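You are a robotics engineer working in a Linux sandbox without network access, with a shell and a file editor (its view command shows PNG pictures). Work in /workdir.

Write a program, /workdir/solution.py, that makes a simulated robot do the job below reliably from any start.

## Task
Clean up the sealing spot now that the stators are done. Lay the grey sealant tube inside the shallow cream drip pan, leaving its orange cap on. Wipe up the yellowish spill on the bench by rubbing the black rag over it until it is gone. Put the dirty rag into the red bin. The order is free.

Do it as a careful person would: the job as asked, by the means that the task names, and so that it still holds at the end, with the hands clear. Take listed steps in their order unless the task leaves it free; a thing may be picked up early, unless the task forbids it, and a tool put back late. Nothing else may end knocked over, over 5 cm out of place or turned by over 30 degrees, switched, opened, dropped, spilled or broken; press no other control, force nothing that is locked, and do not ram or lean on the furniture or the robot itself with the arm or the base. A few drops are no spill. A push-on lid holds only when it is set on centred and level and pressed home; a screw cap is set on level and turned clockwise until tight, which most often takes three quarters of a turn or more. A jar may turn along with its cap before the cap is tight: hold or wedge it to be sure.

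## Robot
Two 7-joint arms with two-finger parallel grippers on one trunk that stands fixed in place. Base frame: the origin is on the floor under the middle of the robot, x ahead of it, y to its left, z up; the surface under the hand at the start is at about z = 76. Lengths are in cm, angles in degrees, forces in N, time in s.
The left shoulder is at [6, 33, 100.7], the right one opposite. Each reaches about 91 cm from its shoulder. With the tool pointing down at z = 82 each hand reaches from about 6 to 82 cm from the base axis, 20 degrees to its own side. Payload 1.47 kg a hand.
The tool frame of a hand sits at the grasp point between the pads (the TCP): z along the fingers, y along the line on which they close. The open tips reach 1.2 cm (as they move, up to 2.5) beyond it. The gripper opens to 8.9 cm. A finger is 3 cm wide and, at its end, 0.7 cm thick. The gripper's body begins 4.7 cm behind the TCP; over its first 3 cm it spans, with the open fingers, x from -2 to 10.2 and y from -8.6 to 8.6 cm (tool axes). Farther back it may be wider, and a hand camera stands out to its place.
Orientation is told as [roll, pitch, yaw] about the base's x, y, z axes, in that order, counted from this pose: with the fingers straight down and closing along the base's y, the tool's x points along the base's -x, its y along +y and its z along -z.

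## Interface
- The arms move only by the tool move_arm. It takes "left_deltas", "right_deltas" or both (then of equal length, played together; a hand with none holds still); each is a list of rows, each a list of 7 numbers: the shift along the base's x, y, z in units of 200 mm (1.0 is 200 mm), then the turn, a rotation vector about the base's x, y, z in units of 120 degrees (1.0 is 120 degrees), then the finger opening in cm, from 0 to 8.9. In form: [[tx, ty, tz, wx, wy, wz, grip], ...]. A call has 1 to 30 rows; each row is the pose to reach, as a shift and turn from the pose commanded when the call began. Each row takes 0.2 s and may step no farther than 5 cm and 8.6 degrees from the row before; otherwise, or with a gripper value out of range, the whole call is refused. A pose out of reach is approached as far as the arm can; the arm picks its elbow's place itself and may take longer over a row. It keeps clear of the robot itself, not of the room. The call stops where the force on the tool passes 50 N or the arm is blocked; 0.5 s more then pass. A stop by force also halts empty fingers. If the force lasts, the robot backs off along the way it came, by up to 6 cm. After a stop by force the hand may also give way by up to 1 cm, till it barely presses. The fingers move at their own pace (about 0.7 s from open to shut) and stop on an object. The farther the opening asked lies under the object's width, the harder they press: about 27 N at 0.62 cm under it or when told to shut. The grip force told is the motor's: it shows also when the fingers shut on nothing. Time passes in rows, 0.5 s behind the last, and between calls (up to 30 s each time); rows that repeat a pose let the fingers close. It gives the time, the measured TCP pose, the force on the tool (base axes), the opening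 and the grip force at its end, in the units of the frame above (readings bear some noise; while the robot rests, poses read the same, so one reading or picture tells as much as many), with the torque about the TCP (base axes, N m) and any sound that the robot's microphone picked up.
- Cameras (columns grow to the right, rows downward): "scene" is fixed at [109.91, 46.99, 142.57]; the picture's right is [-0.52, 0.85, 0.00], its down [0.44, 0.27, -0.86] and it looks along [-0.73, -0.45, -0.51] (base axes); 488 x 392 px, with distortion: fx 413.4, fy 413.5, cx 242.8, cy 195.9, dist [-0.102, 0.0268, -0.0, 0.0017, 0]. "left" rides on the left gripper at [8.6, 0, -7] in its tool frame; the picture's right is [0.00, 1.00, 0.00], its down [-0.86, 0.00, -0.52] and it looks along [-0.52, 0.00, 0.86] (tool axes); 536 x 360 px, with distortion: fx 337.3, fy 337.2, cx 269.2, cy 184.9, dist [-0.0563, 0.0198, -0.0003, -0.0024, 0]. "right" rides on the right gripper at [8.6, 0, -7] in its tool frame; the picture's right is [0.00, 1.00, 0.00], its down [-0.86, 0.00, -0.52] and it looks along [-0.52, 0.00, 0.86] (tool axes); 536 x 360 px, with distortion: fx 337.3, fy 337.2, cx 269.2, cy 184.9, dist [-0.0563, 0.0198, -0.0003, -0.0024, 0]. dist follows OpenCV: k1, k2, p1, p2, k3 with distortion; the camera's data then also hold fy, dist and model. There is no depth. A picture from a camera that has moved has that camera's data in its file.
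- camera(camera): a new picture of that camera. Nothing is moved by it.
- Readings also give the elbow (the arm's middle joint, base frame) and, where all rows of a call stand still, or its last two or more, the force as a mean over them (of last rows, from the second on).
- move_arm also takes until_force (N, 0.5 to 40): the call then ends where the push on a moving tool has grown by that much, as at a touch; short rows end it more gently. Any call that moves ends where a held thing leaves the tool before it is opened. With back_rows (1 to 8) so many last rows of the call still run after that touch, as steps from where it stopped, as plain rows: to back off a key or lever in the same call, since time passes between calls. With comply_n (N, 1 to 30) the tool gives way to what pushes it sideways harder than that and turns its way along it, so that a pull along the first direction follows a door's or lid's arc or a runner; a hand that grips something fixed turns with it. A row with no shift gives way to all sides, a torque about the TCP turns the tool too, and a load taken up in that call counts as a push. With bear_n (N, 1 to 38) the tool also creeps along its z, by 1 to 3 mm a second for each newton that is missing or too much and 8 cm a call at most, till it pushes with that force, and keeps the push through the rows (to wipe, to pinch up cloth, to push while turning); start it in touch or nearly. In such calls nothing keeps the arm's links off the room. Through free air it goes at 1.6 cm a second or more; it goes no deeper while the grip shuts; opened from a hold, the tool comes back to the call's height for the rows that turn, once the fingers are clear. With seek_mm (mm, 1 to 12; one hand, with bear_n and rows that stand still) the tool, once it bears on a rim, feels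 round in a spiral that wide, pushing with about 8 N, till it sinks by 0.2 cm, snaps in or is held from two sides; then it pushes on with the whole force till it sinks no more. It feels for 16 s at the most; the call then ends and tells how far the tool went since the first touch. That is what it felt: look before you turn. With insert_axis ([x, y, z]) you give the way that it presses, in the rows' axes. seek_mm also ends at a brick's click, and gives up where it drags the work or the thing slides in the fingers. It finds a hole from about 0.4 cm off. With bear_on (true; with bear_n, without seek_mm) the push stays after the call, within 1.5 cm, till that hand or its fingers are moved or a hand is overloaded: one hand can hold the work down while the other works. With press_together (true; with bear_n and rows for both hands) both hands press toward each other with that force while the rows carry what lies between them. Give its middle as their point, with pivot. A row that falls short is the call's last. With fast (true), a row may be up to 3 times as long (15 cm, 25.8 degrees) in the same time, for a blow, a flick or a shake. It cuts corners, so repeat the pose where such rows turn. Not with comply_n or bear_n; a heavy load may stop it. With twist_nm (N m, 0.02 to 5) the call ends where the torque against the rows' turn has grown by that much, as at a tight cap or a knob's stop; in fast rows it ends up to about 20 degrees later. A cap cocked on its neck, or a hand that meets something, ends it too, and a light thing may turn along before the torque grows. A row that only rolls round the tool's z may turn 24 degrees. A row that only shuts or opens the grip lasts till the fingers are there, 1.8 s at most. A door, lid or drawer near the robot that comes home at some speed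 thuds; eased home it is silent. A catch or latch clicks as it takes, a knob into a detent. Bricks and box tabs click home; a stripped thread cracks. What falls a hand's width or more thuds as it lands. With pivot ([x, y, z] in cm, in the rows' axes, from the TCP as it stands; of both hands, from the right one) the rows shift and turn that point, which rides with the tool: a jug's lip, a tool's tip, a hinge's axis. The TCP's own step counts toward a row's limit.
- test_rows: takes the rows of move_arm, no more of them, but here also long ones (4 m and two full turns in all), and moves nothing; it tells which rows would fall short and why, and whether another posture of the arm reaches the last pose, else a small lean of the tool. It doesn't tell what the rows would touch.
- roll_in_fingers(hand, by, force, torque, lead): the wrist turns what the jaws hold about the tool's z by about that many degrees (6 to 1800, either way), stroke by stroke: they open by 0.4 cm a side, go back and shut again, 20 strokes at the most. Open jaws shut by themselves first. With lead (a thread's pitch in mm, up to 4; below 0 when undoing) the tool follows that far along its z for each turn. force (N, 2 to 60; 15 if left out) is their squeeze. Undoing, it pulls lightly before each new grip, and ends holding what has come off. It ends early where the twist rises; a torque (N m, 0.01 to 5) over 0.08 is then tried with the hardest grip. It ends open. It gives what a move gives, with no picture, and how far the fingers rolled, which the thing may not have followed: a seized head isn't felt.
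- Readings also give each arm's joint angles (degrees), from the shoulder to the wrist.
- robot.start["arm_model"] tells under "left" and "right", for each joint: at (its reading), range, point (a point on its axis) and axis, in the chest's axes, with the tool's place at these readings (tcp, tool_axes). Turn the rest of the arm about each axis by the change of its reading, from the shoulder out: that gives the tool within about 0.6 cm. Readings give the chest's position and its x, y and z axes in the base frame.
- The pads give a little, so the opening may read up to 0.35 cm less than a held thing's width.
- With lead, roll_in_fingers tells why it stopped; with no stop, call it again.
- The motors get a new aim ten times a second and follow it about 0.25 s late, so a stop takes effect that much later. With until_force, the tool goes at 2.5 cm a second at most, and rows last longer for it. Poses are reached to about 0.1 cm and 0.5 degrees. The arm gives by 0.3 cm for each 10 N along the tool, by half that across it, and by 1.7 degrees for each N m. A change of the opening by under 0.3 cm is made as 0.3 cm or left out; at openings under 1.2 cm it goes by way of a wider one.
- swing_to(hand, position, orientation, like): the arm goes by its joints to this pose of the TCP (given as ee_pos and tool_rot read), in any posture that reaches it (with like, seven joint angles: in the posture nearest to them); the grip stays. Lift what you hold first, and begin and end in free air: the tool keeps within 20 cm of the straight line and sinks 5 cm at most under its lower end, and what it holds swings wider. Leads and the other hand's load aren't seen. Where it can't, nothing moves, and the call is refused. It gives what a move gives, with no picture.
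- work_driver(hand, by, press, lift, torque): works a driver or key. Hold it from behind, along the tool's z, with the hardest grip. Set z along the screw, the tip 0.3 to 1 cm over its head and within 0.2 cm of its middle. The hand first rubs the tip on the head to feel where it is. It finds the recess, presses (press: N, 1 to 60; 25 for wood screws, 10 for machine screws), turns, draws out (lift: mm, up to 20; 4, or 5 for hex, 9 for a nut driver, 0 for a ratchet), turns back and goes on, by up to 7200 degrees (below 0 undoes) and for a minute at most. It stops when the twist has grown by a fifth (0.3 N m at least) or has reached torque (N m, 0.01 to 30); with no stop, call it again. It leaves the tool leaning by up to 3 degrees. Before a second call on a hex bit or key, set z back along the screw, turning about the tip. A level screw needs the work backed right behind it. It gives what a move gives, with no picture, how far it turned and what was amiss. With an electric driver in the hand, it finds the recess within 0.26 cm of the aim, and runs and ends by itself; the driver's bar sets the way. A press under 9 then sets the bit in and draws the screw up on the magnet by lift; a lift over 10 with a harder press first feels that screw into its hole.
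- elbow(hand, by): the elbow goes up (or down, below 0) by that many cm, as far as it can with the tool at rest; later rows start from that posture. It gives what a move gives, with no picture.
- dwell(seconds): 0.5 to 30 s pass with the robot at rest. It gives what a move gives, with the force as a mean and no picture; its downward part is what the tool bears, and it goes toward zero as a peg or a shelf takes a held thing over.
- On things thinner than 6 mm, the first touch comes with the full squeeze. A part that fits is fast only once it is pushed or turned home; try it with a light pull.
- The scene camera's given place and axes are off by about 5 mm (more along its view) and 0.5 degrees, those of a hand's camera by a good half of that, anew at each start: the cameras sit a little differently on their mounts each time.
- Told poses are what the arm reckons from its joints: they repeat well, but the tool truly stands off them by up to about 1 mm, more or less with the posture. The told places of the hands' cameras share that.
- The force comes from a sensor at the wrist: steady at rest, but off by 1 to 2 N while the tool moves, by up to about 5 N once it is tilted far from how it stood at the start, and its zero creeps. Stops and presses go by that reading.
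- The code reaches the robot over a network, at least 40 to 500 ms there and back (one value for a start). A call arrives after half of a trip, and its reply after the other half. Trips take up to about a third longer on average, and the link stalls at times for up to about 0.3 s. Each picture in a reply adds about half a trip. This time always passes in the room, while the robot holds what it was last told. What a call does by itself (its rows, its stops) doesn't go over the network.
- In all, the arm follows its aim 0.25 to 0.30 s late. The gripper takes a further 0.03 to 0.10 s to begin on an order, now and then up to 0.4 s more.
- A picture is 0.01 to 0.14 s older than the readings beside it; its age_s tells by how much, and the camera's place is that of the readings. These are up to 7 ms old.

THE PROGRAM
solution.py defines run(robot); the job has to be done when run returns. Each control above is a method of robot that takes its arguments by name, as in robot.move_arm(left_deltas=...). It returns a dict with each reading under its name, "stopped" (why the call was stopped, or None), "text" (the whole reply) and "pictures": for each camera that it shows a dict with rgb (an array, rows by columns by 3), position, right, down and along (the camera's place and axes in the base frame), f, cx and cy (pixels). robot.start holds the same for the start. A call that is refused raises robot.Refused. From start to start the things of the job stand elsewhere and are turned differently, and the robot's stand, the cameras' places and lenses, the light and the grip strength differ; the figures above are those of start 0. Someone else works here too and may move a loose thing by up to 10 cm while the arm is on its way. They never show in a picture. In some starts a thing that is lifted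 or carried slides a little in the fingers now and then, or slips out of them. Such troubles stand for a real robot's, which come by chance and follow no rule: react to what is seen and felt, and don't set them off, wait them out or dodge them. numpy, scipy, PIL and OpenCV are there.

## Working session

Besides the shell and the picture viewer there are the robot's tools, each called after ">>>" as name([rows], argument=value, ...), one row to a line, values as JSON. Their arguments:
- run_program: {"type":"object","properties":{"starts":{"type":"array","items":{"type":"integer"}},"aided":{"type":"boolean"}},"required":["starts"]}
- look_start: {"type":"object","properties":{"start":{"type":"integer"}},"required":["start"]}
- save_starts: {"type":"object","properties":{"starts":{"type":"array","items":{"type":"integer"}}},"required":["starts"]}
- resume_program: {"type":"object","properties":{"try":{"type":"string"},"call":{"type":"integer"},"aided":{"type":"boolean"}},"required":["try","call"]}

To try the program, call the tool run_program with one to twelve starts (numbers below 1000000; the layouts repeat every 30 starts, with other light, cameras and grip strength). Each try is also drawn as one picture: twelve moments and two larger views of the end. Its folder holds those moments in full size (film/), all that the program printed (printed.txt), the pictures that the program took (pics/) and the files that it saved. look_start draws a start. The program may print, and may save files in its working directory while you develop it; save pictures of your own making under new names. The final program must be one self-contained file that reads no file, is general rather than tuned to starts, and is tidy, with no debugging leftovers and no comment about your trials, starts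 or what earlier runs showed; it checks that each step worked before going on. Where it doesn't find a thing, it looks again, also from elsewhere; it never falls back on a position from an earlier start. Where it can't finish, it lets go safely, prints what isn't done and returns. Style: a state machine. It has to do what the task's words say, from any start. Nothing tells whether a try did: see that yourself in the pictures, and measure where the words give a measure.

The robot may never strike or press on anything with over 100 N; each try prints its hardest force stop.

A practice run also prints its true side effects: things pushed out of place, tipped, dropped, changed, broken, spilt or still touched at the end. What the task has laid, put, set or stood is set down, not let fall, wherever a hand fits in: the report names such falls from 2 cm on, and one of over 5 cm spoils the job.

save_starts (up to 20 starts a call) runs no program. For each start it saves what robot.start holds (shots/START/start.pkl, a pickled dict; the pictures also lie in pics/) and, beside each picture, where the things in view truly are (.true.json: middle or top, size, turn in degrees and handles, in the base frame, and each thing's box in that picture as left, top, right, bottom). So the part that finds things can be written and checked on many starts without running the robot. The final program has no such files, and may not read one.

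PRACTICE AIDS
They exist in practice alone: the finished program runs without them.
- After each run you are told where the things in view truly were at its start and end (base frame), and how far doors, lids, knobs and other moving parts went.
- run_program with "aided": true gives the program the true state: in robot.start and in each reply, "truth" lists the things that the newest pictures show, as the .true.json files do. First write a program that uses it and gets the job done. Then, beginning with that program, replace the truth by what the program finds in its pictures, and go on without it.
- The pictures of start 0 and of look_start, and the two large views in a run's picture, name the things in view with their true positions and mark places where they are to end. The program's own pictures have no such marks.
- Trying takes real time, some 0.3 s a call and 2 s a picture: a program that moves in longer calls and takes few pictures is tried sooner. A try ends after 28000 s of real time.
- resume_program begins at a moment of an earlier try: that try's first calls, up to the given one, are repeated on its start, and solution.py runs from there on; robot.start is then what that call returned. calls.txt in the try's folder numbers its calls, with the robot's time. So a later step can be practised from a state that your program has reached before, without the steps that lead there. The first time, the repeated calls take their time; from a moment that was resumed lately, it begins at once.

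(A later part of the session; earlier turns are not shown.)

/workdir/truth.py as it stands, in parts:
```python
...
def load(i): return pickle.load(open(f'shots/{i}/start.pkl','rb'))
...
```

```bash
cd /workdir && cat > pf2.py <<'E'
import pickle,numpy as np,collections
R=pickle.load(open('panfeat.pkl','rb'))
acc=[r for r in R if r['rim']>=0.25 and r['ridge']>=0.45]
good=[r for r in acc if r['err']<2.2 and r['dyaw']<12]; bad=[r for r in acc if not(r['err']<2.2 and r['dyaw']<12)]
print(len(R),len(good),len(bad))
for r in bad: print({k:(round(float(v),2) if not isinstance(v,str) else v) for k,v in r.items()})
for cam in('scene','right'):
  g=[r for r in good if r['cam']==cam]
  print(cam,len(g),collections.Counter(r['tag'] for r in g))
  for k in('rim','ridge','cream','cream25','floor','around','a','b'):
    print('  ',k,np.round(np.nanpercentile([r[k] for r in g],[0,1,5,25,50,75,95,100]),2))
  print('   diff',np.round(np.nanpercentile([r['cream']-r['around'] for r in g],[0,1,5,25,50,75,95,100]),2))
print(collections.Counter((r['cam'],r['tag']) for r in R))
E
python3 pf2.py
```

```text
1228 740 149
{'rim': 0.28, 'ridge': 0.51, 'cream': 0.98, 'cream25': 0.93, 'floor': 4.81, 'around': 0.0, 'a': 0.42, 'b': 14.58, 'd': 'runs/010_start3', 'n': 9.0, 'tag': 'take_tube', 'cam': 'right', 'j': 0.0, 'err': 7.5, 'dyaw': 0.0}
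{'rim': 0.34, 'ridge': 0.53, 'cream': 0.03, 'cream25': -0.14, 'floor': 139.25, 'around': 0.0, 'a': 11.88, 'b': 9.06, 'd': 'runs/011_start1', 'n': 11.0, 'tag': 'take_tube', 'cam': 'right', 'j': 0.0, 'err': 20.01, 'dyaw': 2.0}
{'rim': 0.34, 'ridge': 0.52, 'cream': 0.03, 'cream25': -0.14, 'floor': 138.94, 'around': 0.02, 'a': 12.6, 'b': 8.85, 'd': 'runs/011_start1', 'n': 11.0, 'tag': 'take_tube', 'cam': 'right', 'j': 1.0, 'err': 20.18, 'dyaw': 2.47}
{'rim': 0.39, 'ridge': 0.5, 'cream': -0.02, 'cream25': -0.15, 'floor': 147.0, 'around': 0.81, 'a': 11.56, 'b': 8.54, 'd': 'runs/011_start1', 'n': 36.0, 'tag': 'take_rag', 'cam': 'right', 'j': 0.0, 'err': 19.79, 'dyaw': 11.0}
{'rim': 0.75, 'ridge': 0.76, 'cream': -0.07, 'cream25': -0.19, 'floor': 82.12, 'around': 0.83, 'a': 8.54, 'b': 8.85, 'd': 'runs/011_start1', 'n': 36.0, 'tag': 'take_rag', 'cam': 'right', 'j': 1.0, 'err': 19.85, 'dyaw': 7.06}
{'rim': 0.48, 'ridge': 0.5, 'cream': 0.02, 'cream25': -0.08, 'floor': 163.38, 'around': 0.87, 'a': 14.79, 'b': 10.31, 'd': 'runs/011_start12', 'n': 9.0, 'tag': 'take_tube', 'cam': 'right', 'j': 1.0, 'err': 19.6, 'dyaw': 4.12}
{'rim': 0.39, 'ridge': 0.47, 'cream': 0.1, 'cream25': -0.02, 'floor': 148.62, 'around': 0.13, 'a': 10.83, 'b': 7.08, 'd': 'runs/011_start12', 'n': 36.0, 'tag': 'take_rag', 'cam': 'right', 'j': 0.0, 'err': 19.53, 'dyaw': 13.0}
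{'rim': 0.35, 'ridge': 0.49, 'cream': 0.04, 'cream25': -0.05, 'floor': 114.0, 'around': -0.03, 'a': 11.25, 'b': 3.44, 'd': 'runs/011_start12', 'n': 36.0, 'tag': 'take_rag', 'cam': 'right', 'j': 1.0, 'err': 15.1, 'dyaw': 25.06}
{'rim': 0.78, 'ridge': 0.5, 'cream': 1.23, 'cream25': 1.14, 'floor': 62.69, 'around': -0.21, 'a': 3.12, 'b': 7.29, 'd': 'runs/011_start14', 'n': 9.0, 'tag': 'take_tube', 'cam': 'right', 'j': 0.0, 'err': 38.81, 'dyaw': 2.0}
{'rim': 0.34, 'ridge': 0.48, 'cream': -0.07, 'cream25': -0.22, 'floor': 143.38, 'around': -0.08, 'a': 10.62, 'b': 7.81, 'd': 'runs/011_start14', 'n': 11.0, 'tag': 'take_tube', 'cam': 'right', 'j': 0.0, 'err': 19.78, 'dyaw': 2.0}
{'rim': 0.34, 'ridge': 0.5, 'cream': -0.07, 'cream25': -0.22, 'floor': 143.5, 'around': -0.08, 'a': 12.81, 'b': 7.6, 'd': 'runs/011_start14', 'n': 11.0, 'tag': 'take_tube', 'cam': 'right', 'j': 1.0, 'err': 19.7, 'dyaw': 2.47}
{'rim': 0.34, 'ridge': 0.49, 'cream': -0.01, 'cream25': -0.13, 'floor': 126.81, 'around': 0.06, 'a': 11.46, 'b': 8.85, 'd': 'runs/011_start15', 'n': 11.0, 'tag': 'take_tube', 'cam': 'right', 'j': 0.0, 'err': 20.26, 'dyaw': 3.0}
{'rim': 0.34, 'ridge': 0.49, 'cream': -0.01, 'cream25': -0.13, 'floor': 128.19, 'around': 0.05, 'a': 11.35, 'b': 8.54, 'd': 'runs/011_start15', 'n': 11.0, 'tag': 'take_tube', 'cam': 'right', 'j': 1.0, 'err': 20.18, 'dyaw': 3.47}
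{'rim': 0.83, 'ridge': 0.47, 'cream': 1.43, 'cream25': 1.35, 'floor': 97.5, 'around': -0.13, 'a': 3.33, 'b': 7.5, 'd': 'runs/011_start17', 'n': 9.0, 'tag': 'take_tube', 'cam': 'right', 'j': 1.0, 'err': 39.08, 'dyaw': 1.12}
{'rim': 0.34, 'ridge': 0.47, 'cream': 0.04, 'cream25': -0.13, 'floor': 146.19, 'around': -0.0, 'a': 10.94, 'b': 8.65, 'd': 'runs/011_start17', 'n': 11.0, 'tag': 'take_tube', 'cam': 'right', 'j': 0.0, 'err': 20.01, 'dyaw': 2.0}
{'rim': 0.34, 'ridge': 0.48, 'cream': 0.03, 'cream25': -0.13, 'floor': 142.88, 'around': -0.01, 'a': 10.42, 'b': 7.81, 'd': 'runs/011_start17', 'n': 11.0, 'tag': 'take_tube', 'cam': 'right', 'j': 1.0, 'err': 19.93, 'dyaw': 1.47}
{'rim': 0.41, 'ridge': 0.47, 'cream': -0.01, 'cream25': -0.13, 'floor': 137.88, 'around': 0.71, 'a': 11.98, 'b': 6.67, 'd': 'runs/011_start17', 'n': 36.0, 'tag': 'take_rag', 'cam': 'right', 'j': 0.0, 'err': 19.78, 'dyaw': 13.0}
{'rim': 0.41, 'ridge': 0.46, 'cream': -0.01, 'cream25': -0.13, 'floor': 139.19, 'around': 0.69, 'a': 11.46, 'b': 6.46, 'd': 'runs/011_start17', 'n': 36.0, 'tag': 'take_rag', 'cam': 'right', 'j': 1.0, 'err': 19.8, 'dyaw': 13.06}
{'rim': 0.35, 'ridge': 0.49, 'cream': 0.06, 'cream25': -0.1, 'floor': 142.5, 'around': -0.01, 'a': 12.71, 'b': 6.98, 'd': 'runs/011_start18', 'n': 11.0, 'tag': 'take_tube', 'cam': 'right', 'j': 0.0, 'err': 19.28, 'dyaw': 3.0}
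{'rim': 0.34, 'ridge': 0.48, 'cream': 0.06, 'cream25': -0.11, 'floor': 142.56, 'around': -0.02, 'a': 12.71, 'b': 7.81, 'd': 'runs/011_start18', 'n': 11.0, 'tag': 'take_tube', 'cam': 'right', 'j': 1.0, 'err': 19.45, 'dyaw': 3.47}
{'rim': 0.35, 'ridge': 0.54, 'cream': -0.04, 'cream25': -0.16, 'floor': 92.31, 'around': 0.07, 'a': 9.48, 'b': 2.92, 'd': 'runs/011_start18', 'n': 36.0, 'tag': 'take_rag', 'cam': 'right', 'j': 0.0, 'err': 7.83, 'dyaw': 18.0}
{'rim': 0.25, 'ridge': 0.55, 'cream': 1.0, 'cream25': 0.91, 'floor': 2.06, 'around': -0.02, 'a': 0.52, 'b': 13.85, 'd': 'runs/011_start9', 'n': 9.0, 'tag': 'take_tube', 'cam': 'right', 'j': 1.0, 'err': 7.67, 'dyaw': 0.12}
{'rim': 0.34, 'ridge': 0.57, 'cream': -0.17, 'cream25': -0.35, 'floor': 125.69, 'around': -0.07, 'a': 13.54, 'b': 8.85, 'd': 'runs/011_start9', 'n': 11.0, 'tag': 'take_tube', 'cam': 'right', 'j': 1.0, 'err': 20.18, 'dyaw': 2.47}
{'rim': 0.35, 'ridge': 0.46, 'cream': 0.08, 'cream25': -0.03, 'floor': 169.12, 'around': 0.02, 'a': 18.23, 'b': 3.75, 'd': 'runs/012_start16', 'n': 11.0, 'tag': 'take_tube', 'cam': 'right', 'j': 0.0, 'err': 27.05, 'dyaw': 3.0}
{'rim': 0.36, 'ridge': 0.52, 'cream': 1.37, 'cream25': 1.18, 'floor': 112.69, 'around': -0.07, 'a': 1.77, 'b': 19.79, 'd': 'runs/012_start21', 'n': 34.0, 'tag': 'take_tube', 'cam': 'right', 'j': 1.0, 'err': 40.14, 'dyaw': 1.01}
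{'rim': 0.77, 'ridge': 0.57, 'cream': 1.41, 'cream25': 1.31, 'floor': 50.44, 'around': -0.02, 'a': 5.83, 'b': 5.21, 'd': 'runs/012_start24', 'n': 9.0, 'tag': 'take_tube', 'cam': 'right', 'j': 0.0, 'err': 38.82, 'dyaw': 1.0}
{'rim': 0.82, 'ridge': 0.58, 'cream': 1.42, 'cream25': 1.31, 'floor': 49.31, 'around': -0.05, 'a': 7.29, 'b': 5.0, 'd': 'runs/012_start24', 'n': 9.0, 'tag': 'take_tube', 'cam': 'right', 'j': 1.0, 'err': 38.9, 'dyaw': 0.12}
{'rim': 0.34, 'ridge': 0.5, 'cream': 0.06, 'cream25': -0.11, 'floor': 133.12, 'around': 0.11, 'a': 12.29, 'b': 8.33, 'd': 'runs/012_start24', 'n': 11.0, 'tag': 'take_tube', 'cam': 'right', 'j': 1.0, 'err': 19.7, 'dyaw': 2.47}
{'rim': 0.79, 'ridge': 0.71, 'cream': -0.09, 'cream25': -0.19, 'floor': 72.88, 'around': 0.95, 'a': 8.44, 'b': 8.65, 'd': 'runs/012_start26', 'n': 10.0, 'tag': 'take_rag', 'cam': 'right', 'j': 1.0, 'err': 19.36, 'dyaw': 6.88}
{'rim': 0.32, 'ridge': 0.65, 'cream': -0.13, 'cream25': -0.21, 'floor': 94.88, 'around': -0.09, 'a': 9.17, 'b': 11.67, 'd': 'runs/012_start27', 'n': 16.0, 'tag': 'take_rag', 'cam': 'right', 'j': 0.0, 'err': 24.62, 'dyaw': 2.0}
{'rim': 0.26, 'ridge': 0.57, 'cream': -0.05, 'cream25': -0.17, 'floor': 97.5, 'around': -0.15, 'a': 9.38, 'b': 5.62, 'd': 'runs/012_start28', 'n': 24.0, 'tag': 'take_rag', 'cam': 'right', 'j': 0.0, 'err': 9.98, 'dyaw': 10.0}
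{'rim': 0.32, 'ridge': 0.54, 'cream': -0.06, 'cream25': -0.18, 'floor': 110.88, 'around': 0.97, 'a': 8.44, 'b': 8.23, 'd': 'runs/012_start28', 'n': 24.0, 'tag': 'take_rag', 'cam': 'right', 'j': 1.0, 'err': 15.54, 'dyaw': 5.88}
{'rim': 0.34, 'ridge': 0.51, 'cream': 0.18, 'cream25': 0.02, 'floor': 132.44, 'around': 0.15, 'a': 11.98, 'b': 8.02, 'd': 'runs/013_start21', 'n': 13.0, 'tag': 'take_tube', 'cam': 'right', 'j': 0.0, 'err': 19.78, 'dyaw': 2.0}
{'rim': 0.29, 'ridge': 0.65, 'cream': -0.12, 'cream25': -0.2, 'floor': 94.88, 'around': -0.26, 'a': 11.88, 'b': 10.83, 'd': 'runs/013_start27', 'n': 16.0, 'tag': 'take_rag', 'cam': 'right', 'j': 0.0, 'err': 24.62, 'dyaw': 1.0}
{'rim': 0.29, 'ridge': 0.66, 'cream': -0.13, 'cream25': -0.2, 'floor': 97.06, 'around': -0.25, 'a': 12.4, 'b': 11.25, 'd': 'runs/013_start27', 'n': 16.0, 'tag': 'take_rag', 'cam': 'right', 'j': 1.0, 'err': 24.58, 'dyaw': 1.01}
{'rim': 0.27, 'ridge': 0.55, 'cream': 0.84, 'cream25': 0.76, 'floor': 5.31, 'around': -0.12, 'a': 0.42, 'b': 14.48, 'd': 'runs/013_start31', 'n': 9.0, 'tag': 'take_tube', 'cam': 'right', 'j': 0.0, 'err': 7.5, 'dyaw': 0.0}
{'rim': 0.27, 'ridge': 0.52, 'cream': 0.81, 'cream25': 0.77, 'floor': 5.38, 'around': -0.14, 'a': 0.52, 'b': 14.79, 'd': 'runs/013_start31', 'n': 9.0, 'tag': 'take_tube', 'cam': 'right', 'j': 1.0, 'err': 7.67, 'dyaw': 0.12}
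{'rim': 0.25, 'ridge': 0.63, 'cream': -0.03, 'cream25': -0.12, 'floor': 91.88, 'around': -0.02, 'a': 9.38, 'b': 5.83, 'd': 'runs/013_start32', 'n': 10.0, 'tag': 'take_rag', 'cam': 'right', 'j': 1.0, 'err': 10.03, 'dyaw': 10.88}
{'rim': 0.31, 'ridge': 0.65, 'cream': 0.04, 'cream25': -0.07, 'floor': 113.69, 'around': -0.03, 'a': 12.08, 'b': 12.92, 'd': 'runs/013_start32', 'n': 16.0, 'tag': 'take_rag', 'cam': 'right', 'j': 0.0, 'err': 24.6, 'dyaw': 1.0}
{'rim': 0.33, 'ridge': 0.68, 'cream': 0.04, 'cream25': -0.08, 'floor': 117.38, 'around': -0.01, 'a': 10.0, 'b': 10.52, 'd': 'runs/013_start32', 'n': 16.0, 'tag': 'take_rag', 'cam': 'right', 'j': 1.0, 'err': 24.57, 'dyaw': 0.01}
{'rim': 0.25, 'ridge': 0.56, 'cream': -0.04, 'cream25': -0.19, 'floor': 103.25, 'around': 0.07, 'a': 10.52, 'b': 3.65, 'd': 'runs/013_start33', 'n': 10.0, 'tag': 'take_rag', 'cam': 'right', 'j': 0.0, 'err': 9.22, 'dyaw': 20.0}
{'rim': 0.29, 'ridge': 0.64, 'cream': 0.02, 'cream25': -0.13, 'floor': 118.0, 'around': -0.07, 'a': 11.15, 'b': 7.5, 'd': 'runs/013_start33', 'n': 16.0, 'tag': 'take_rag', 'cam': 'right', 'j': 0.0, 'err': 24.6, 'dyaw': 7.0}
{'rim': 0.3, 'ridge': 0.62, 'cream': 0.02, 'cream25': -0.12, 'floor': 117.56, 'around': -0.07, 'a': 11.15, 'b': 7.6, 'd': 'runs/013_start33', 'n': 16.0, 'tag': 'take_rag', 'cam': 'right', 'j': 1.0, 'err': 24.4, 'dyaw': 6.01}
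{'rim': 0.34, 'ridge': 0.47, 'cream': 0.17, 'cream25': -0.01, 'floor': 136.94, 'around': 0.18, 'a': 10.0, 'b': 8.65, 'd': 'runs/013_start34', 'n': 13.0, 'tag': 'take_tube', 'cam': 'right', 'j': 1.0, 'err': 20.06, 'dyaw': 1.99}
{'rim': 0.35, 'ridge': 0.54, 'cream': 0.11, 'cream25': -0.03, 'floor': 137.62, 'around': 0.78, 'a': 11.04, 'b': 8.33, 'd': 'runs/013_start34', 'n': 38.0, 'tag': 'take_rag', 'cam': 'right', 'j': 0.0, 'err': 19.54, 'dyaw': 11.0}
{'rim': 0.35, 'ridge': 0.55, 'cream': 0.11, 'cream25': -0.03, 'floor': 134.5, 'around': 0.24, 'a': 10.62, 'b': 8.33, 'd': 'runs/013_start34', 'n': 38.0, 'tag': 'take_rag', 'cam': 'right', 'j': 1.0, 'err': 19.68, 'dyaw': 14.01}
{'rim': 0.28, 'ridge': 0.45, 'cream': 0.9, 'cream25': 0.82, 'floor': 1.25, 'around': -0.07, 'a': 0.52, 'b': 12.29, 'd': 'runs/013_start35', 'n': 9.0, 'tag': 'take_tube', 'cam': 'right', 'j': 1.0, 'err': 7.92, 'dyaw': 1.12}
{'rim': 0.35, 'ridge': 0.46, 'cream': -0.12, 'cream25': -0.22, 'floor': 164.25, 'around': -0.16, 'a': 16.04, 'b': 3.54, 'd': 'runs/013_start35', 'n': 13.0, 'tag': 'take_tube', 'cam': 'right', 'j': 1.0, 'err': 27.19, 'dyaw': 4.01}
{'rim': 0.36, 'ridge': 0.49, 'cream': -0.18, 'cream25': -0.27, 'floor': 126.38, 'around': -0.17, 'a': 11.67, 'b': 6.04, 'd': 'runs/013_start35', 'n': 147.0, 'tag': 'take_rag', 'cam': 'right', 'j': 0.0, 'err': 19.5, 'dyaw': 5.0}
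{'rim': 0.34, 'ridge': 0.49, 'cream': 0.18, 'cream25': 0.05, 'floor': 137.5, 'around': 0.21, 'a': 12.08, 'b': 8.12, 'd': 'runs/014_start25', 'n': 13.0, 'tag': 'approach_tube', 'cam': 'right', 'j': 0.0, 'err': 19.76, 'dyaw': 2.0}
{'rim': 0.34, 'ridge': 0.5, 'cream': 0.17, 'cream25': 0.05, 'floor': 133.94, 'around': 0.21, 'a': 11.46, 'b': 8.12, 'd': 'runs/014_start25', 'n': 13.0, 'tag': 'approach_tube', 'cam': 'right', 'j': 1.0, 'err': 19.81, 'dyaw': 1.99}
{'rim': 0.26, 'ridge': 0.62, 'cream': 0.82, 'cream25': 0.75, 'floor': 5.56, 'around': -0.13, 'a': 0.31, 'b': 15.21, 'd': 'runs/014_start31', 'n': 9.0, 'tag': 'approach_tube', 'cam': 'right', 'j': 0.0, 'err': 7.52, 'dyaw': 0.0}
{'rim': 0.26, 'ridge': 0.61, 'cream': 0.84, 'cream25': 0.74, 'floor': 5.69, 'around': -0.13, 'a': 0.31, 'b': 14.9, 'd': 'runs/014_start31', 'n': 9.0, 'tag': 'approach_tube', 'cam': 'right', 'j': 1.0, 'err': 7.43, 'dyaw': 0.12}
{'rim': 0.74, 'ridge': 0.7, 'cream': -0.23, 'cream25': -0.35, 'floor': 76.31, 'around': 0.75, 'a': 8.33, 'b': 8.65, 'd': 'runs/014_start35', 'n': 41.0, 'tag': 'take_rag', 'cam': 'right', 'j': 1.0, 'err': 19.46, 'dyaw': 10.01}
{'rim': 0.48, 'ridge': 0.53, 'cream': -0.04, 'cream25': -0.18, 'floor': 164.69, 'around': 0.89, 'a': 14.48, 'b': 11.04, 'd': 'runs/014_start38', 'n': 9.0, 'tag': 'approach_tube', 'cam': 'right', 'j': 1.0, 'err': 19.65, 'dyaw': 3.12}
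{'rim': 0.34, 'ridge': 0.49, 'cream': -0.03, 'cream25': -0.18, 'floor': 130.44, 'around': 0.03, 'a': 10.52, 'b': 8.85, 'd': 'runs/014_start39', 'n': 13.0, 'tag': 'approach_tube', 'cam': 'right', 'j': 0.0, 'err': 19.78, 'dyaw': 3.0}
{'rim': 0.34, 'ridge': 0.47, 'cream': -0.01, 'cream25': -0.18, 'floor': 132.5, 'around': 0.04, 'a': 11.35, 'b': 8.54, 'd': 'runs/014_start39', 'n': 13.0, 'tag': 'approach_tube', 'cam': 'right', 'j': 1.0, 'err': 19.81, 'dyaw': 2.99}
{'rim': 0.27, 'ridge': 0.57, 'cream': 1.02, 'cream25': 0.93, 'floor': 5.62, 'around': -0.01, 'a': 0.83, 'b': 14.58, 'd': 'runs/014_start40', 'n': 9.0, 'tag': 'approach_tube', 'cam': 'right', 'j': 0.0, 'err': 7.25, 'dyaw': 1.0}
{'rim': 0.28, 'ridge': 0.55, 'cream': 1.01, 'cream25': 0.94, 'floor': 5.62, 'around': -0.0, 'a': 0.94, 'b': 14.48, 'd': 'runs/014_start40', 'n': 9.0, 'tag': 'approach_tube', 'cam': 'right', 'j': 1.0, 'err': 7.42, 'dyaw': 0.88}
{'rim': 0.34, 'ridge': 0.47, 'cream': -0.07, 'cream25': -0.25, 'floor': 130.06, 'around': -0.03, 'a': 11.04, 'b': 9.17, 'd': 'runs/014_start40', 'n': 13.0, 'tag': 'approach_tube', 'cam': 'right', 'j': 0.0, 'err': 20.01, 'dyaw': 3.0}
{'rim': 0.34, 'ridge': 0.48, 'cream': -0.08, 'cream25': -0.25, 'floor': 130.44, 'around': -0.04, 'a': 11.77, 'b': 8.54, 'd': 'runs/014_start40', 'n': 13.0, 'tag': 'approach_tube', 'cam': 'right', 'j': 1.0, 'err': 19.81, 'dyaw': 1.99}
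{'rim': 0.34, 'ridge': 0.5, 'cream': 0.03, 'cream25': -0.12, 'floor': 140.44, 'around': 0.11, 'a': 12.29, 'b': 8.96, 'd': 'runs/015_start1009', 'n': 13.0, 'tag': 'approach_tube', 'cam': 'right', 'j': 1.0, 'err': 19.56, 'dyaw': 1.99}
{'rim': 0.39, 'ridge': 0.47, 'cream': -0.0, 'cream25': -0.13, 'floor': 125.75, 'around': 0.01, 'a': 11.46, 'b': 6.88, 'd': 'runs/015_start1009', 'n': 41.0, 'tag': 'take_rag', 'cam': 'right', 'j': 1.0, 'err': 19.44, 'dyaw': 13.01}
{'rim': 0.35, 'ridge': 0.46, 'cream': -0.06, 'cream25': -0.25, 'floor': 147.12, 'around': -0.01, 'a': 10.73, 'b': 8.02, 'd': 'runs/015_start1013', 'n': 13.0, 'tag': 'approach_tube', 'cam': 'right', 'j': 0.0, 'err': 19.78, 'dyaw': 3.0}
{'rim': 0.35, 'ridge': 0.46, 'cream': -0.06, 'cream25': -0.25, 'floor': 149.88, 'around': 0.01, 'a': 12.08, 'b': 8.75, 'd': 'runs/015_start1013', 'n': 13.0, 'tag': 'approach_tube', 'cam': 'right', 'j': 1.0, 'err': 19.81, 'dyaw': 2.99}
{'rim': 0.72, 'ridge': 0.73, 'cream': -0.15, 'cream25': -0.27, 'floor': 78.38, 'around': 0.83, 'a': 8.44, 'b': 8.12, 'd': 'runs/015_start1013', 'n': 41.0, 'tag': 'take_rag', 'cam': 'right', 'j': 0.0, 'err': 19.35, 'dyaw': 9.0}
< truncated lines 68-91 >
... 'a': 14.38, 'b': 7.19, 'd': 'runs/015_start1030', 'n': 41.0, 'tag': 'take_rag', 'cam': 'right', 'j': 0.0, 'err': 18.79, 'dyaw': 14.0}
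{'rim': 0.41, 'ridge': 0.52, 'cream': -0.06, 'cream25': -0.18, 'floor': 119.56, 'around': 0.64, 'a': 13.54, 'b': 7.29, 'd': 'runs/015_start1030', 'n': 41.0, 'tag': 'take_rag', 'cam': 'right', 'j': 1.0, 'err': 18.94, 'dyaw': 14.01}
{'rim': 0.35, 'ridge': 0.47, 'cream': 0.06, 'cream25': -0.14, 'floor': 134.62, 'around': 0.03, 'a': 11.98, 'b': 8.02, 'd': 'runs/015_start1031', 'n': 13.0, 'tag': 'approach_tube', 'cam': 'right', 'j': 1.0, 'err': 19.81, 'dyaw': 2.99}
{'rim': 0.46, 'ridge': 0.51, 'cream': 1.27, 'cream25': 1.16, 'floor': 22.44, 'around': -0.18, 'a': 2.5, 'b': 10.31, 'd': 'runs/015_start1031', 'n': 41.0, 'tag': 'take_rag', 'cam': 'right', 'j': 0.0, 'err': 36.29, 'dyaw': 3.0}
{'rim': 0.42, 'ridge': 0.51, 'cream': -0.03, 'cream25': -0.15, 'floor': 120.0, 'around': 0.78, 'a': 13.23, 'b': 8.44, 'd': 'runs/016_start41', 'n': 41.0, 'tag': 'take_rag', 'cam': 'right', 'j': 1.0, 'err': 19.19, 'dyaw': 12.01}
{'rim': 0.81, 'ridge': 0.56, 'cream': 1.23, 'cream25': 1.14, 'floor': 48.5, 'around': -0.04, 'a': 6.35, 'b': 5.0, 'd': 'runs/016_start42', 'n': 9.0, 'tag': 'approach_tube', 'cam': 'right', 'j': 0.0, 'err': 39.37, 'dyaw': 0.0}
{'rim': 0.27, 'ridge': 0.59, 'cream': 1.04, 'cream25': 0.97, 'floor': 4.0, 'around': 0.09, 'a': 0.83, 'b': 14.9, 'd': 'runs/016_start42', 'n': 9.0, 'tag': 'approach_tube', 'cam': 'right', 'j': 1.0, 'err': 7.42, 'dyaw': 0.88}
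{'rim': 0.41, 'ridge': 0.61, 'cream': 0.02, 'cream25': -0.15, 'floor': 132.38, 'around': -0.01, 'a': 15.94, 'b': 7.92, 'd': 'runs/016_start42', 'n': 38.0, 'tag': 'take_rag', 'cam': 'right', 'j': 0.0, 'err': 19.79, 'dyaw': 14.0}
{'rim': 0.4, 'ridge': 0.59, 'cream': 0.03, 'cream25': -0.15, 'floor': 131.69, 'around': -0.03, 'a': 15.73, 'b': 7.4, 'd': 'runs/016_start42', 'n': 38.0, 'tag': 'take_rag', 'cam': 'right', 'j': 1.0, 'err': 19.94, 'dyaw': 14.01}
{'rim': 0.25, 'ridge': 0.62, 'cream': 0.1, 'cream25': -0.01, 'floor': 91.94, 'around': -0.09, 'a': 10.0, 'b': 5.83, 'd': 'runs/016_start44', 'n': 10.0, 'tag': 'take_rag', 'cam': 'right', 'j': 1.0, 'err': 9.8, 'dyaw': 9.88}
{'rim': 0.3, 'ridge': 0.66, 'cream': 0.16, 'cream25': 0.09, 'floor': 107.94, 'around': 0.08, 'a': 12.08, 'b': 12.5, 'd': 'runs/016_start44', 'n': 16.0, 'tag': 'take_rag', 'cam': 'right', 'j': 0.0, 'err': 24.62, 'dyaw': 2.0}
{'rim': 0.31, 'ridge': 0.67, 'cream': 0.16, 'cream25': 0.09, 'floor': 109.56, 'around': 0.09, 'a': 9.48, 'b': 11.56, 'd': 'runs/016_start44', 'n': 16.0, 'tag': 'take_rag', 'cam': 'right', 'j': 1.0, 'err': 24.42, 'dyaw': 0.01}
{'rim': 0.36, 'ridge': 0.59, 'cream': -0.01, 'cream25': -0.14, 'floor': 132.88, 'around': 0.71, 'a': 10.83, 'b': 9.48, 'd': 'runs/017_start41', 'n': 41.0, 'tag': 'take_rag', 'cam': 'right', 'j': 0.0, 'err': 19.54, 'dyaw': 9.0}
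{'rim': 0.36, 'ridge': 0.57, 'cream': -0.02, 'cream25': -0.15, 'floor': 131.19, 'around': 0.62, 'a': 11.46, 'b': 8.54, 'd': 'runs/017_start41', 'n': 41.0, 'tag': 'take_rag', 'cam': 'right', 'j': 1.0, 'err': 19.19, 'dyaw': 11.01}
{'rim': 0.28, 'ridge': 0.55, 'cream': 0.73, 'cream25': 0.69, 'floor': 1.94, 'around': -0.19, 'a': 0.52, 'b': 14.48, 'd': 'runs/017_start46', 'n': 9.0, 'tag': 'approach_tube', 'cam': 'right', 'j': 0.0, 'err': 8.0, 'dyaw': 0.0}
{'rim': 0.28, 'ridge': 0.55, 'cream': 0.72, 'cream25': 0.65, 'floor': 2.25, 'around': -0.2, 'a': 0.52, 'b': 14.38, 'd': 'runs/017_start46', 'n': 9.0, 'tag': 'approach_tube', 'cam': 'right', 'j': 1.0, 'err': 7.92, 'dyaw': 0.12}
{'rim': 0.36, 'ridge': 0.58, 'cream': -0.37, 'cream25': -0.47, 'floor': 89.75, 'around': 0.33, 'a': 12.4, 'b': 6.35, 'd': 'runs/017_start46', 'n': 13.0, 'tag': 'approach_tube', 'cam': 'right', 'j': 0.0, 'err': 19.61, 'dyaw': 5.0}
{'rim': 0.28, 'ridge': 0.65, 'cream': 0.16, 'cream25': 0.09, 'floor': 107.38, 'around': 0.08, 'a': 12.4, 'b': 11.35, 'd': 'runs/018_start44', 'n': 16.0, 'tag': 'take_rag', 'cam': 'right', 'j': 0.0, 'err': 24.6, 'dyaw': 2.0}
{'rim': 0.29, 'ridge': 0.66, 'cream': 0.17, 'cream25': 0.09, 'floor': 106.19, 'around': 0.09, 'a': 11.46, 'b': 7.4, 'd': 'runs/018_start44', 'n': 16.0, 'tag': 'take_rag', 'cam': 'right', 'j': 1.0, 'err': 24.75, 'dyaw': 6.01}
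{'rim': 0.26, 'ridge': 0.58, 'cream': 0.03, 'cream25': -0.15, 'floor': 100.25, 'around': 0.16, 'a': 10.83, 'b': 3.96, 'd': 'runs/018_start47', 'n': 10.0, 'tag': 'take_rag', 'cam': 'right', 'j': 0.0, 'err': 8.98, 'dyaw': 21.0}
{'rim': 0.25, 'ridge': 0.55, 'cream': 0.02, 'cream25': -0.14, 'floor': 97.12, 'around': 0.85, 'a': 10.0, 'b': 4.38, 'd': 'runs/018_start47', 'n': 10.0, 'tag': 'take_rag', 'cam': 'right', 'j': 1.0, 'err': 8.29, 'dyaw': 14.88}
{'rim': 0.33, 'ridge': 0.66, 'cream': 0.02, 'cream25': -0.11, 'floor': 118.12, 'around': 0.07, 'a': 10.83, 'b': 10.94, 'd': 'runs/018_start47', 'n': 16.0, 'tag': 'take_rag', 'cam': 'right', 'j': 0.0, 'err': 23.9, 'dyaw': 1.0}
{'rim': 0.32, 'ridge': 0.65, 'cream': 0.02, 'cream25': -0.11, 'floor': 115.38, 'around': 0.07, 'a': 10.0, 'b': 11.56, 'd': 'runs/018_start47', 'n': 16.0, 'tag': 'take_rag', 'cam': 'right', 'j': 1.0, 'err': 23.88, 'dyaw': 0.99}
{'rim': 0.26, 'ridge': 0.56, 'cream': 0.04, 'cream25': -0.13, 'floor': 105.12, 'around': -0.2, 'a': 9.38, 'b': 6.35, 'd': 'runs/018_start48', 'n': 10.0, 'tag': 'take_rag', 'cam': 'right', 'j': 1.0, 'err': 9.8, 'dyaw': 9.88}
{'rim': 0.3, 'ridge': 0.63, 'cream': 0.07, 'cream25': -0.02, 'floor': 110.0, 'around': 0.02, 'a': 11.88, 'b': 11.46, 'd': 'runs/018_start48', 'n': 16.0, 'tag': 'take_rag', 'cam': 'right', 'j': 0.0, 'err': 24.6, 'dyaw': 1.0}
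{'rim': 0.3, 'ridge': 0.63, 'cream': 0.07, 'cream25': -0.03, 'floor': 110.31, 'around': -0.02, 'a': 11.46, 'b': 11.25, 'd': 'runs/018_start48', 'n': 16.0, 'tag': 'take_rag', 'cam': 'right', 'j': 1.0, 'err': 24.75, 'dyaw': 1.01}
{'rim': 0.31, 'ridge': 0.65, 'cream': -0.13, 'cream25': -0.2, 'floor': 102.81, 'around': -0.18, 'a': 11.88, 'b': 12.6, 'd': 'runs/019_start27', 'n': 16.0, 'tag': 'take_rag', 'cam': 'right', 'j': 0.0, 'err': 24.62, 'dyaw': 1.0}
{'rim': 0.31, 'ridge': 0.65, 'cream': -0.13, 'cream25': -0.2, 'floor': 105.31, 'around': -0.21, 'a': 12.29, 'b': 12.81, 'd': 'runs/019_start27', 'n': 16.0, 'tag': 'take_rag', 'cam': 'right', 'j': 1.0, 'err': 24.58, 'dyaw': 1.01}
{'rim': 0.3, 'ridge': 0.63, 'cream': 0.04, 'cream25': -0.07, 'floor': 122.94, 'around': -0.06, 'a': 11.04, 'b': 8.12, 'd': 'runs/019_start32', 'n': 16.0, 'tag': 'take_rag', 'cam': 'right', 'j': 0.0, 'err': 24.79, 'dyaw': 6.0}
{'rim': 0.3, 'ridge': 0.64, 'cream': 0.03, 'cream25': -0.07, 'floor': 123.81, 'around': -0.05, 'a': 10.94, 'b': 8.23, 'd': 'runs/019_start32', 'n': 16.0, 'tag': 'take_rag', 'cam': 'right', 'j': 1.0, 'err': 24.75, 'dyaw': 6.01}
{'rim': 0.25, 'ridge': 0.53, 'cream': -0.06, 'cream25': -0.2, 'floor': 100.12, 'around': 0.05, 'a': 9.58, 'b': 3.02, 'd': 'runs/019_start33', 'n': 10.0, 'tag': 'take_rag', 'cam': 'right', 'j': 0.0, 'err': 9.66, 'dyaw': 19.0}
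{'rim': 0.34, 'ridge': 0.56, 'cream': -0.04, 'cream25': -0.18, 'floor': 80.88, 'around': -0.37, 'a': 9.06, 'b': 2.71, 'd': 'runs/019_start33', 'n': 10.0, 'tag': 'take_rag', 'cam': 'right', 'j': 1.0, 'err': 7.71, 'dyaw': 18.88}
{'rim': 0.33, 'ridge': 0.7, 'cream': 0.0, 'cream25': -0.15, 'floor': 110.81, 'around': 0.01, 'a': 9.38, 'b': 13.44, 'd': 'runs/019_start33', 'n': 16.0, 'tag': 'take_rag', 'cam': 'right', 'j': 0.0, 'err': 24.25, 'dyaw': 0.0}
{'rim': 0.34, 'ridge': 0.7, 'cream': 0.0, 'cream25': -0.15, 'floor': 110.19, 'around': 0.01, 'a': 10.1, 'b': 11.56, 'd': 'runs/019_start33', 'n': 16.0, 'tag': 'take_rag', 'cam': 'right', 'j': 1.0, 'err': 24.4, 'dyaw': 1.01}
{'rim': 0.34, 'ridge': 0.57, 'cream': 0.05, 'cream25': -0.15, 'floor': 130.06, 'around': 0.76, 'a': 10.94, 'b': 8.96, 'd': 'runs/019_start47', 'n': 10.0, 'tag': 'take_rag', 'cam': 'right', 'j': 0.0, 'err': 19.54, 'dyaw': 11.0}
{'rim': 0.78, 'ridge': 0.73, 'cream': -0.05, 'cream25': -0.2, 'floor': 73.62, 'around': 0.79, 'a': 9.17, 'b': 8.96, 'd': 'runs/019_start47', 'n': 10.0, 'tag': 'take_rag', 'cam': 'right', 'j': 1.0, 'err': 19.33, 'dyaw': 9.88}
{'rim': 0.34, 'ridge': 0.64, 'cream': 0.02, 'cream25': -0.12, 'floor': 111.06, 'around': 0.1, 'a': 10.31, 'b': 10.73, 'd': 'runs/019_start47', 'n': 16.0, 'tag': 'take_rag', 'cam': 'right', 'j': 0.0, 'err': 24.08, 'dyaw': 1.0}
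{'rim': 0.32, 'ridge': 0.68, 'cream': 0.02, 'cream25': -0.12, 'floor': 112.44, 'around': 0.07, 'a': 10.1, 'b': 12.92, 'd': 'runs/019_start47', 'n': 16.0, 'tag': 'take_rag', 'cam': 'right', 'j': 1.0, 'err': 24.05, 'dyaw': 0.01}
{'rim': 0.32, 'ridge': 0.65, 'cream': 0.02, 'cream25': -0.13, 'floor': 112.19, 'around': 0.0, 'a': 9.48, 'b': 11.88, 'd': 'runs/020_start33', 'n': 16.0, 'tag': 'take_rag', 'cam': 'right', 'j': 0.0, 'err': 24.08, 'dyaw': 1.0}
{'rim': 0.32, 'ridge': 0.66, 'cream': 0.01, 'cream25': -0.13, 'floor': 110.88, 'around': -0.03, 'a': 9.38, 'b': 11.77, 'd': 'runs/020_start33', 'n': 16.0, 'tag': 'take_rag', 'cam': 'right', 'j': 1.0, 'err': 24.23, 'dyaw': 0.01}
{'rim': 0.31, 'ridge': 0.66, 'cream': 0.06, 'cream25': -0.04, 'floor': 117.56, 'around': 0.12, 'a': 12.6, 'b': 12.29, 'd': 'runs/020_start34', 'n': 16.0, 'tag': 'take_rag', 'cam': 'right', 'j': 0.0, 'err': 24.08, 'dyaw': 2.0}
{'rim': 0.31, 'ridge': 0.66, 'cream': 0.07, 'cream25': -0.04, 'floor': 117.38, 'around': 0.12, 'a': 9.38, 'b': 10.73, 'd': 'runs/020_start34', 'n': 16.0, 'tag': 'take_rag', 'cam': 'right', 'j': 1.0, 'err': 24.07, 'dyaw': 0.01}
{'rim': 0.27, 'ridge': 0.69, 'cream': -0.1, 'cream25': -0.17, 'floor': 126.62, 'around': -0.17, 'a': 13.85, 'b': 10.1, 'd': 'runs/020_start36', 'n': 16.0, 'tag': 'take_rag', 'cam': 'right', 'j': 0.0, 'err': 23.57, 'dyaw': 2.0}
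{'rim': 0.33, 'ridge': 0.47, 'cream': 0.15, 'cream25': -0.02, 'floor': 137.25, 'around': 0.11, 'a': 10.42, 'b': 8.12, 'd': 'runs/022_start2003', 'n': 12.0, 'tag': 'approach_tube', 'cam': 'right', 'j': 0.0, 'err': 20.51, 'dyaw': 3.0}
{'rim': 0.33, 'ridge': 0.46, 'cream': 0.14, 'cream25': -0.01, 'floor': 135.94, 'around': 0.11, 'a': 10.31, 'b': 8.02, 'd': 'runs/022_start2003', 'n': 14.0, 'tag': 'approach_tube', 'cam': 'right', 'j': 0.0, 'err': 20.51, 'dyaw': 3.0}
{'rim': 0.33, 'ridge': 0.46, 'cream': 0.15, 'cream25': -0.02, 'floor': 137.25, 'around': 0.11, 'a': 10.21, 'b': 8.54, 'd': 'runs/022_start2003', 'n': 14.0, 'tag': 'approach_tube', 'cam': 'right', 'j': 1.0, 'err': 20.43, 'dyaw': 2.76}
{'rim': 0.49, 'ridge': 0.63, 'cream': 1.41, 'cream25': 1.34, 'floor': 47.19, 'around': 0.0, 'a': 0.21, 'b': 10.52, 'd': 'runs/022_start2003', 'n': 42.0, 'tag': 'take_rag', 'cam': 'right', 'j': 0.0, 'err': 37.02, 'dyaw': 0.0}
{'rim': 0.35, 'ridge': 0.54, 'cream': 0.05, 'cream25': -0.07, 'floor': 135.69, 'around': 0.12, 'a': 10.0, 'b': 8.75, 'd': 'runs/022_start2003', 'n': 42.0, 'tag': 'take_rag', 'cam': 'right', 'j': 1.0, 'err': 19.92, 'dyaw': 14.61}
{'rim': 0.35, 'ridge': 0.49, 'cream': -0.09, 'cream25': -0.25, 'floor': 134.75, 'around': -0.06, 'a': 11.46, 'b': 8.65, 'd': 'runs/023_start37', 'n': 13.0, 'tag': 'approach_tube', 'cam': 'right', 'j': 1.0, 'err': 19.56, 'dyaw': 2.99}
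{'rim': 0.48, 'ridge': 0.58, 'cream': -0.05, 'cream25': -0.19, 'floor': 161.5, 'around': 0.9, 'a': 17.4, 'b': 11.15, 'd': 'runs/023_start38', 'n': 9.0, 'tag': 'approach_tube', 'cam': 'right', 'j': 1.0, 'err': 19.65, 'dyaw': 3.12}
{'rim': 0.35, 'ridge': 0.47, 'cream': 0.12, 'cream25': -0.03, 'floor': 165.25, 'around': 0.01, 'a': 16.35, 'b': 4.17, 'd': 'runs/023_start38', 'n': 13.0, 'tag': 'approach_tube', 'cam': 'right', 'j': 1.0, 'err': 27.37, 'dyaw': 3.01}
{'rim': 0.35, 'ridge': 0.47, 'cream': -0.02, 'cream25': -0.19, 'floor': 134.69, 'around': 0.17, 'a': 9.69, 'b': 7.08, 'd': 'runs/023_start38', 'n': 22.0, 'tag': 'take_tube', 'cam': 'right', 'j': 0.0, 'err': 19.66, 'dyaw': 0.0}
{'rim': 0.67, 'ridge': 0.45, 'cream': 1.25, 'cream25': 1.13, 'floor': 59.5, 'around': 0.01, 'a': 4.38, 'b': 11.04, 'd': 'runs/023_start38', 'n': 38.0, 'tag': 'approach_tube', 'cam': 'right', 'j': 0.0, 'err': 39.69, 'dyaw': 0.0}
{'rim': 0.36, 'ridge': 0.65, 'cream': 0.06, 'cream25': -0.05, 'floor': 246.0, 'around': 0.31, 'a': 19.69, 'b': 14.17, 'd': 'runs/023_start38', 'n': 38.0, 'tag': 'approach_tube', 'cam': 'right', 'j': 1.0, 'err': 24.63, 'dyaw': 0.94}
{'rim': 0.34, 'ridge': 0.51, 'cream': -0.02, 'cream25': -0.18, 'floor': 129.06, 'around': 0.04, 'a': 12.29, 'b': 8.75, 'd': 'runs/023_start39', 'n': 13.0, 'tag': 'approach_tube', 'cam': 'right', 'j': 0.0, 'err': 19.78, 'dyaw': 3.0}
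{'rim': 0.34, 'ridge': 0.49, 'cream': -0.02, 'cream25': -0.18, 'floor': 130.75, 'around': 0.02, 'a': 10.42, 'b': 8.65, 'd': 'runs/023_start39', 'n': 13.0, 'tag': 'approach_tube', 'cam': 'right', 'j': 1.0, 'err': 19.58, 'dyaw': 1.99}
{'rim': 0.28, 'ridge': 0.53, 'cream': 1.02, 'cream25': 0.94, 'floor': 5.88, 'around': 0.02, 'a': 0.31, 'b': 14.69, 'd': 'runs/023_start40', 'n': 9.0, 'tag': 'approach_tube', 'cam': 'right', 'j': 0.0, 'err': 7.5, 'dyaw': 0.0}
{'rim': 0.28, 'ridge': 0.54, 'cream': 1.02, 'cream25': 0.92, 'floor': 6.12, 'around': -0.01, 'a': 0.52, 'b': 14.9, 'd': 'runs/023_start40', 'n': 9.0, 'tag': 'approach_tube', 'cam': 'right', 'j': 1.0, 'err': 7.42, 'dyaw': 0.12}
{'rim': 0.34, 'ridge': 0.46, 'cream': -0.07, 'cream25': -0.25, 'floor': 131.56, 'around': -0.02, 'a': 10.52, 'b': 8.85, 'd': 'runs/023_start40', 'n': 13.0, 'tag': 'approach_tube', 'cam': 'right', 'j': 0.0, 'err': 19.76, 'dyaw': 2.0}
{'rim': 0.34, 'ridge': 0.49, 'cream': -0.07, 'cream25': -0.24, 'floor': 129.88, 'around': -0.02, 'a': 10.94, 'b': 8.75, 'd': 'runs/023_start40', 'n': 13.0, 'tag': 'approach_tube', 'cam': 'right', 'j': 1.0, 'err': 19.81, 'dyaw': 1.99}
scene 560 Counter({'lay_tube': 286, 'wipe': 164, 'approach_tube': 90, 'take_tube': 20})
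   rim [0.27 0.44 0.63 0.76 1.   1.   1.   1.  ]
   ridge [0.64 0.67 0.69 0.75 0.78 0.83 0.88 0.91]
   cream [0.19 0.2  0.31 0.38 0.57 0.75 0.94 1.05]
   cream25 [-0.1  -0.06  0.05  0.3   0.46  0.65  0.85  0.96]
   floor [ 32.38  84.56 159.98 253.62 369.91 386.17 387.06 387.06]
   around [-0.81 -0.8  -0.75 -0.62 -0.46 -0.31 -0.12 -0.03]
   a [14.58 16.   19.17 24.9  33.65 35.86 38.44 46.56]
   b [ 5.62 15.14 23.33 32.92 40.62 42.81 46.56 54.79]
   diff [0.83 0.89 0.93 1.   1.05 1.09 1.14 1.2 ]
right 180 Counter({'check_spill': 162, 'approach_tube': 14, 'take_tube': 4})
   rim [0.26 0.27 0.36 0.55 0.56 0.56 0.58 0.71]
   ridge [0.46 0.47 0.51 0.57 0.62 0.67 0.74 0.91]
   cream [0.55 0.55 0.65 0.86 0.95 1.01 1.1  1.18]
   cream25 [0.47 0.48 0.56 0.73 0.83 0.88 1.01 1.12]
   floor [ 65.25 114.39 158.6  203.3  222.84 228.14 234.62 323.5 ]
   around [-0.55 -0.53 -0.39 -0.23 -0.14 -0.09  0.07  0.26]
   a [ 3.02  7.12 13.3  18.96 21.35 22.71 26.47 31.15]
   b [10.1  11.15 12.91 15.   16.88 18.85 22.71 38.44]
   diff [0.81 0.81 0.9  1.03 1.09 1.14 1.17 1.2 ]
Counter({('scene', 'lay_tube'): 288, ('right', 'take_rag'): 228, ('scene', 'wipe'): 168, ('right', 'check_spill'): 168, ('right', 'approach_tube'): 144, ('right', 'take_tube'): 110, ('scene', 'approach_tube'): 92, ('scene', 'take_tube'): 20, ('right', 'wipe'): 10})
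```

```bash
cd /workdir && cat > pf3.py <<'E'
import pickle,numpy as np,collections
R=pickle.load(open('panfeat.pkl','rb'))
isg=lambda r:r['err']<2.2 and r['dyaw']<12
def ok(r,d=0.6,ab=6,fl=60): return r['rim']>=0.25 and r['ridge']>=0.45 and r['cream']-r['around']>d and min(r['a'],r['b'])>ab and r['floor']>fl
for a in[(0.6,6,60),(0.6,8,60),(0.6,8,0),(0.6,0,60),(0.5,8,80),(0.6,10,100)]:
    acc=[r for r in R if ok(r,*a)]; print(a,'good',collections.Counter(r['cam'] for r in acc if isg(r)),'bad',[(round(r['err']),round(r['a']),round(r['b']),round(r['floor'])) for r in acc if not isg(r)][:12])
# all false fits, whatever their ridge
bad=[r for r in R if not isg(r) and r['cream']-r['around']>0.5 and r['ridge']>0.3]
print(len(bad),sorted([(round(min(r['a'],r['b']),1),round(r['floor']),round(r['err']),round(float(r['ridge']),2),round(r['rim'],2)) for r in bad])[-14:])
E
python3 pf3.py; grep -n "find_pan\|follow_pan" clean.py
```

```text
(0.6, 6, 60) good Counter({'scene': 554, 'right': 178}) bad []
(0.6, 8, 60) good Counter({'scene': 554, 'right': 178}) bad []
(0.6, 8, 0) good Counter({'scene': 554, 'right': 178}) bad []
(0.6, 0, 60) good Counter({'scene': 554, 'right': 180}) bad [(39, 3, 7, 63), (39, 3, 8, 98), (40, 2, 20, 113), (40, 5, 11, 66)]
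(0.5, 8, 80) good Counter({'scene': 554, 'right': 178}) bad []
(0.6, 10, 100) good Counter({'scene': 554, 'right': 177}) bad []
108 [(np.float64(3.6), 38, 37, 0.51, np.float64(0.19)), (np.float64(3.8), 35, 37, 0.53, np.float64(0.18)), (np.float64(4.1), 33, 38, 0.63, np.float64(0.19)), (np.float64(4.4), 60, 40, 0.45, np.float64(0.67)), (np.float64(4.5), 38, 37, 0.5, np.float64(0.19)), (np.float64(4.6), 66, 40, 0.47, np.float64(0.67)), (np.float64(4.8), 102, 39, 0.39, np.float64(0.71)), (np.float64(5.0), 48, 39, 0.56, np.float64(0.81)), (np.float64(5.0), 49, 39, 0.58, np.float64(0.82)), (np.float64(5.2), 50, 39, 0.57, np.float64(0.77)), (np.float64(5.3), 51, 39, 0.58, np.float64(0.81)), (np.float64(5.4), 52, 39, 0.58, np.float64(0.79)), (np.float64(5.9), 76, 39, 0.42, np.float64(0.7)), (np.float64(6.6), 77, 39, 0.4, np.float64(0.71))]
351:def find_pan(view, near=None):
881:        self.tube, self.pan, self.rag = find_tube(view), find_pan(view), find_rag(view)
963:        self.follow_pan()
1007:        self.follow_pan()
1009:        if self.follow_pan():
1012:        if self.follow_pan():
1061:        self.follow_pan()
1246:            seen["the pan"] = find_pan(view) or seen["the pan"]
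1256:        from_scene = find_pan(self.rig.look("scene"), self.pan)
1285:    def follow_pan(self):
1290:        seen = find_pan(scene, self.pan) or find_pan(self.rig.look(self.hand), self.pan) or find_pan(scene)
```

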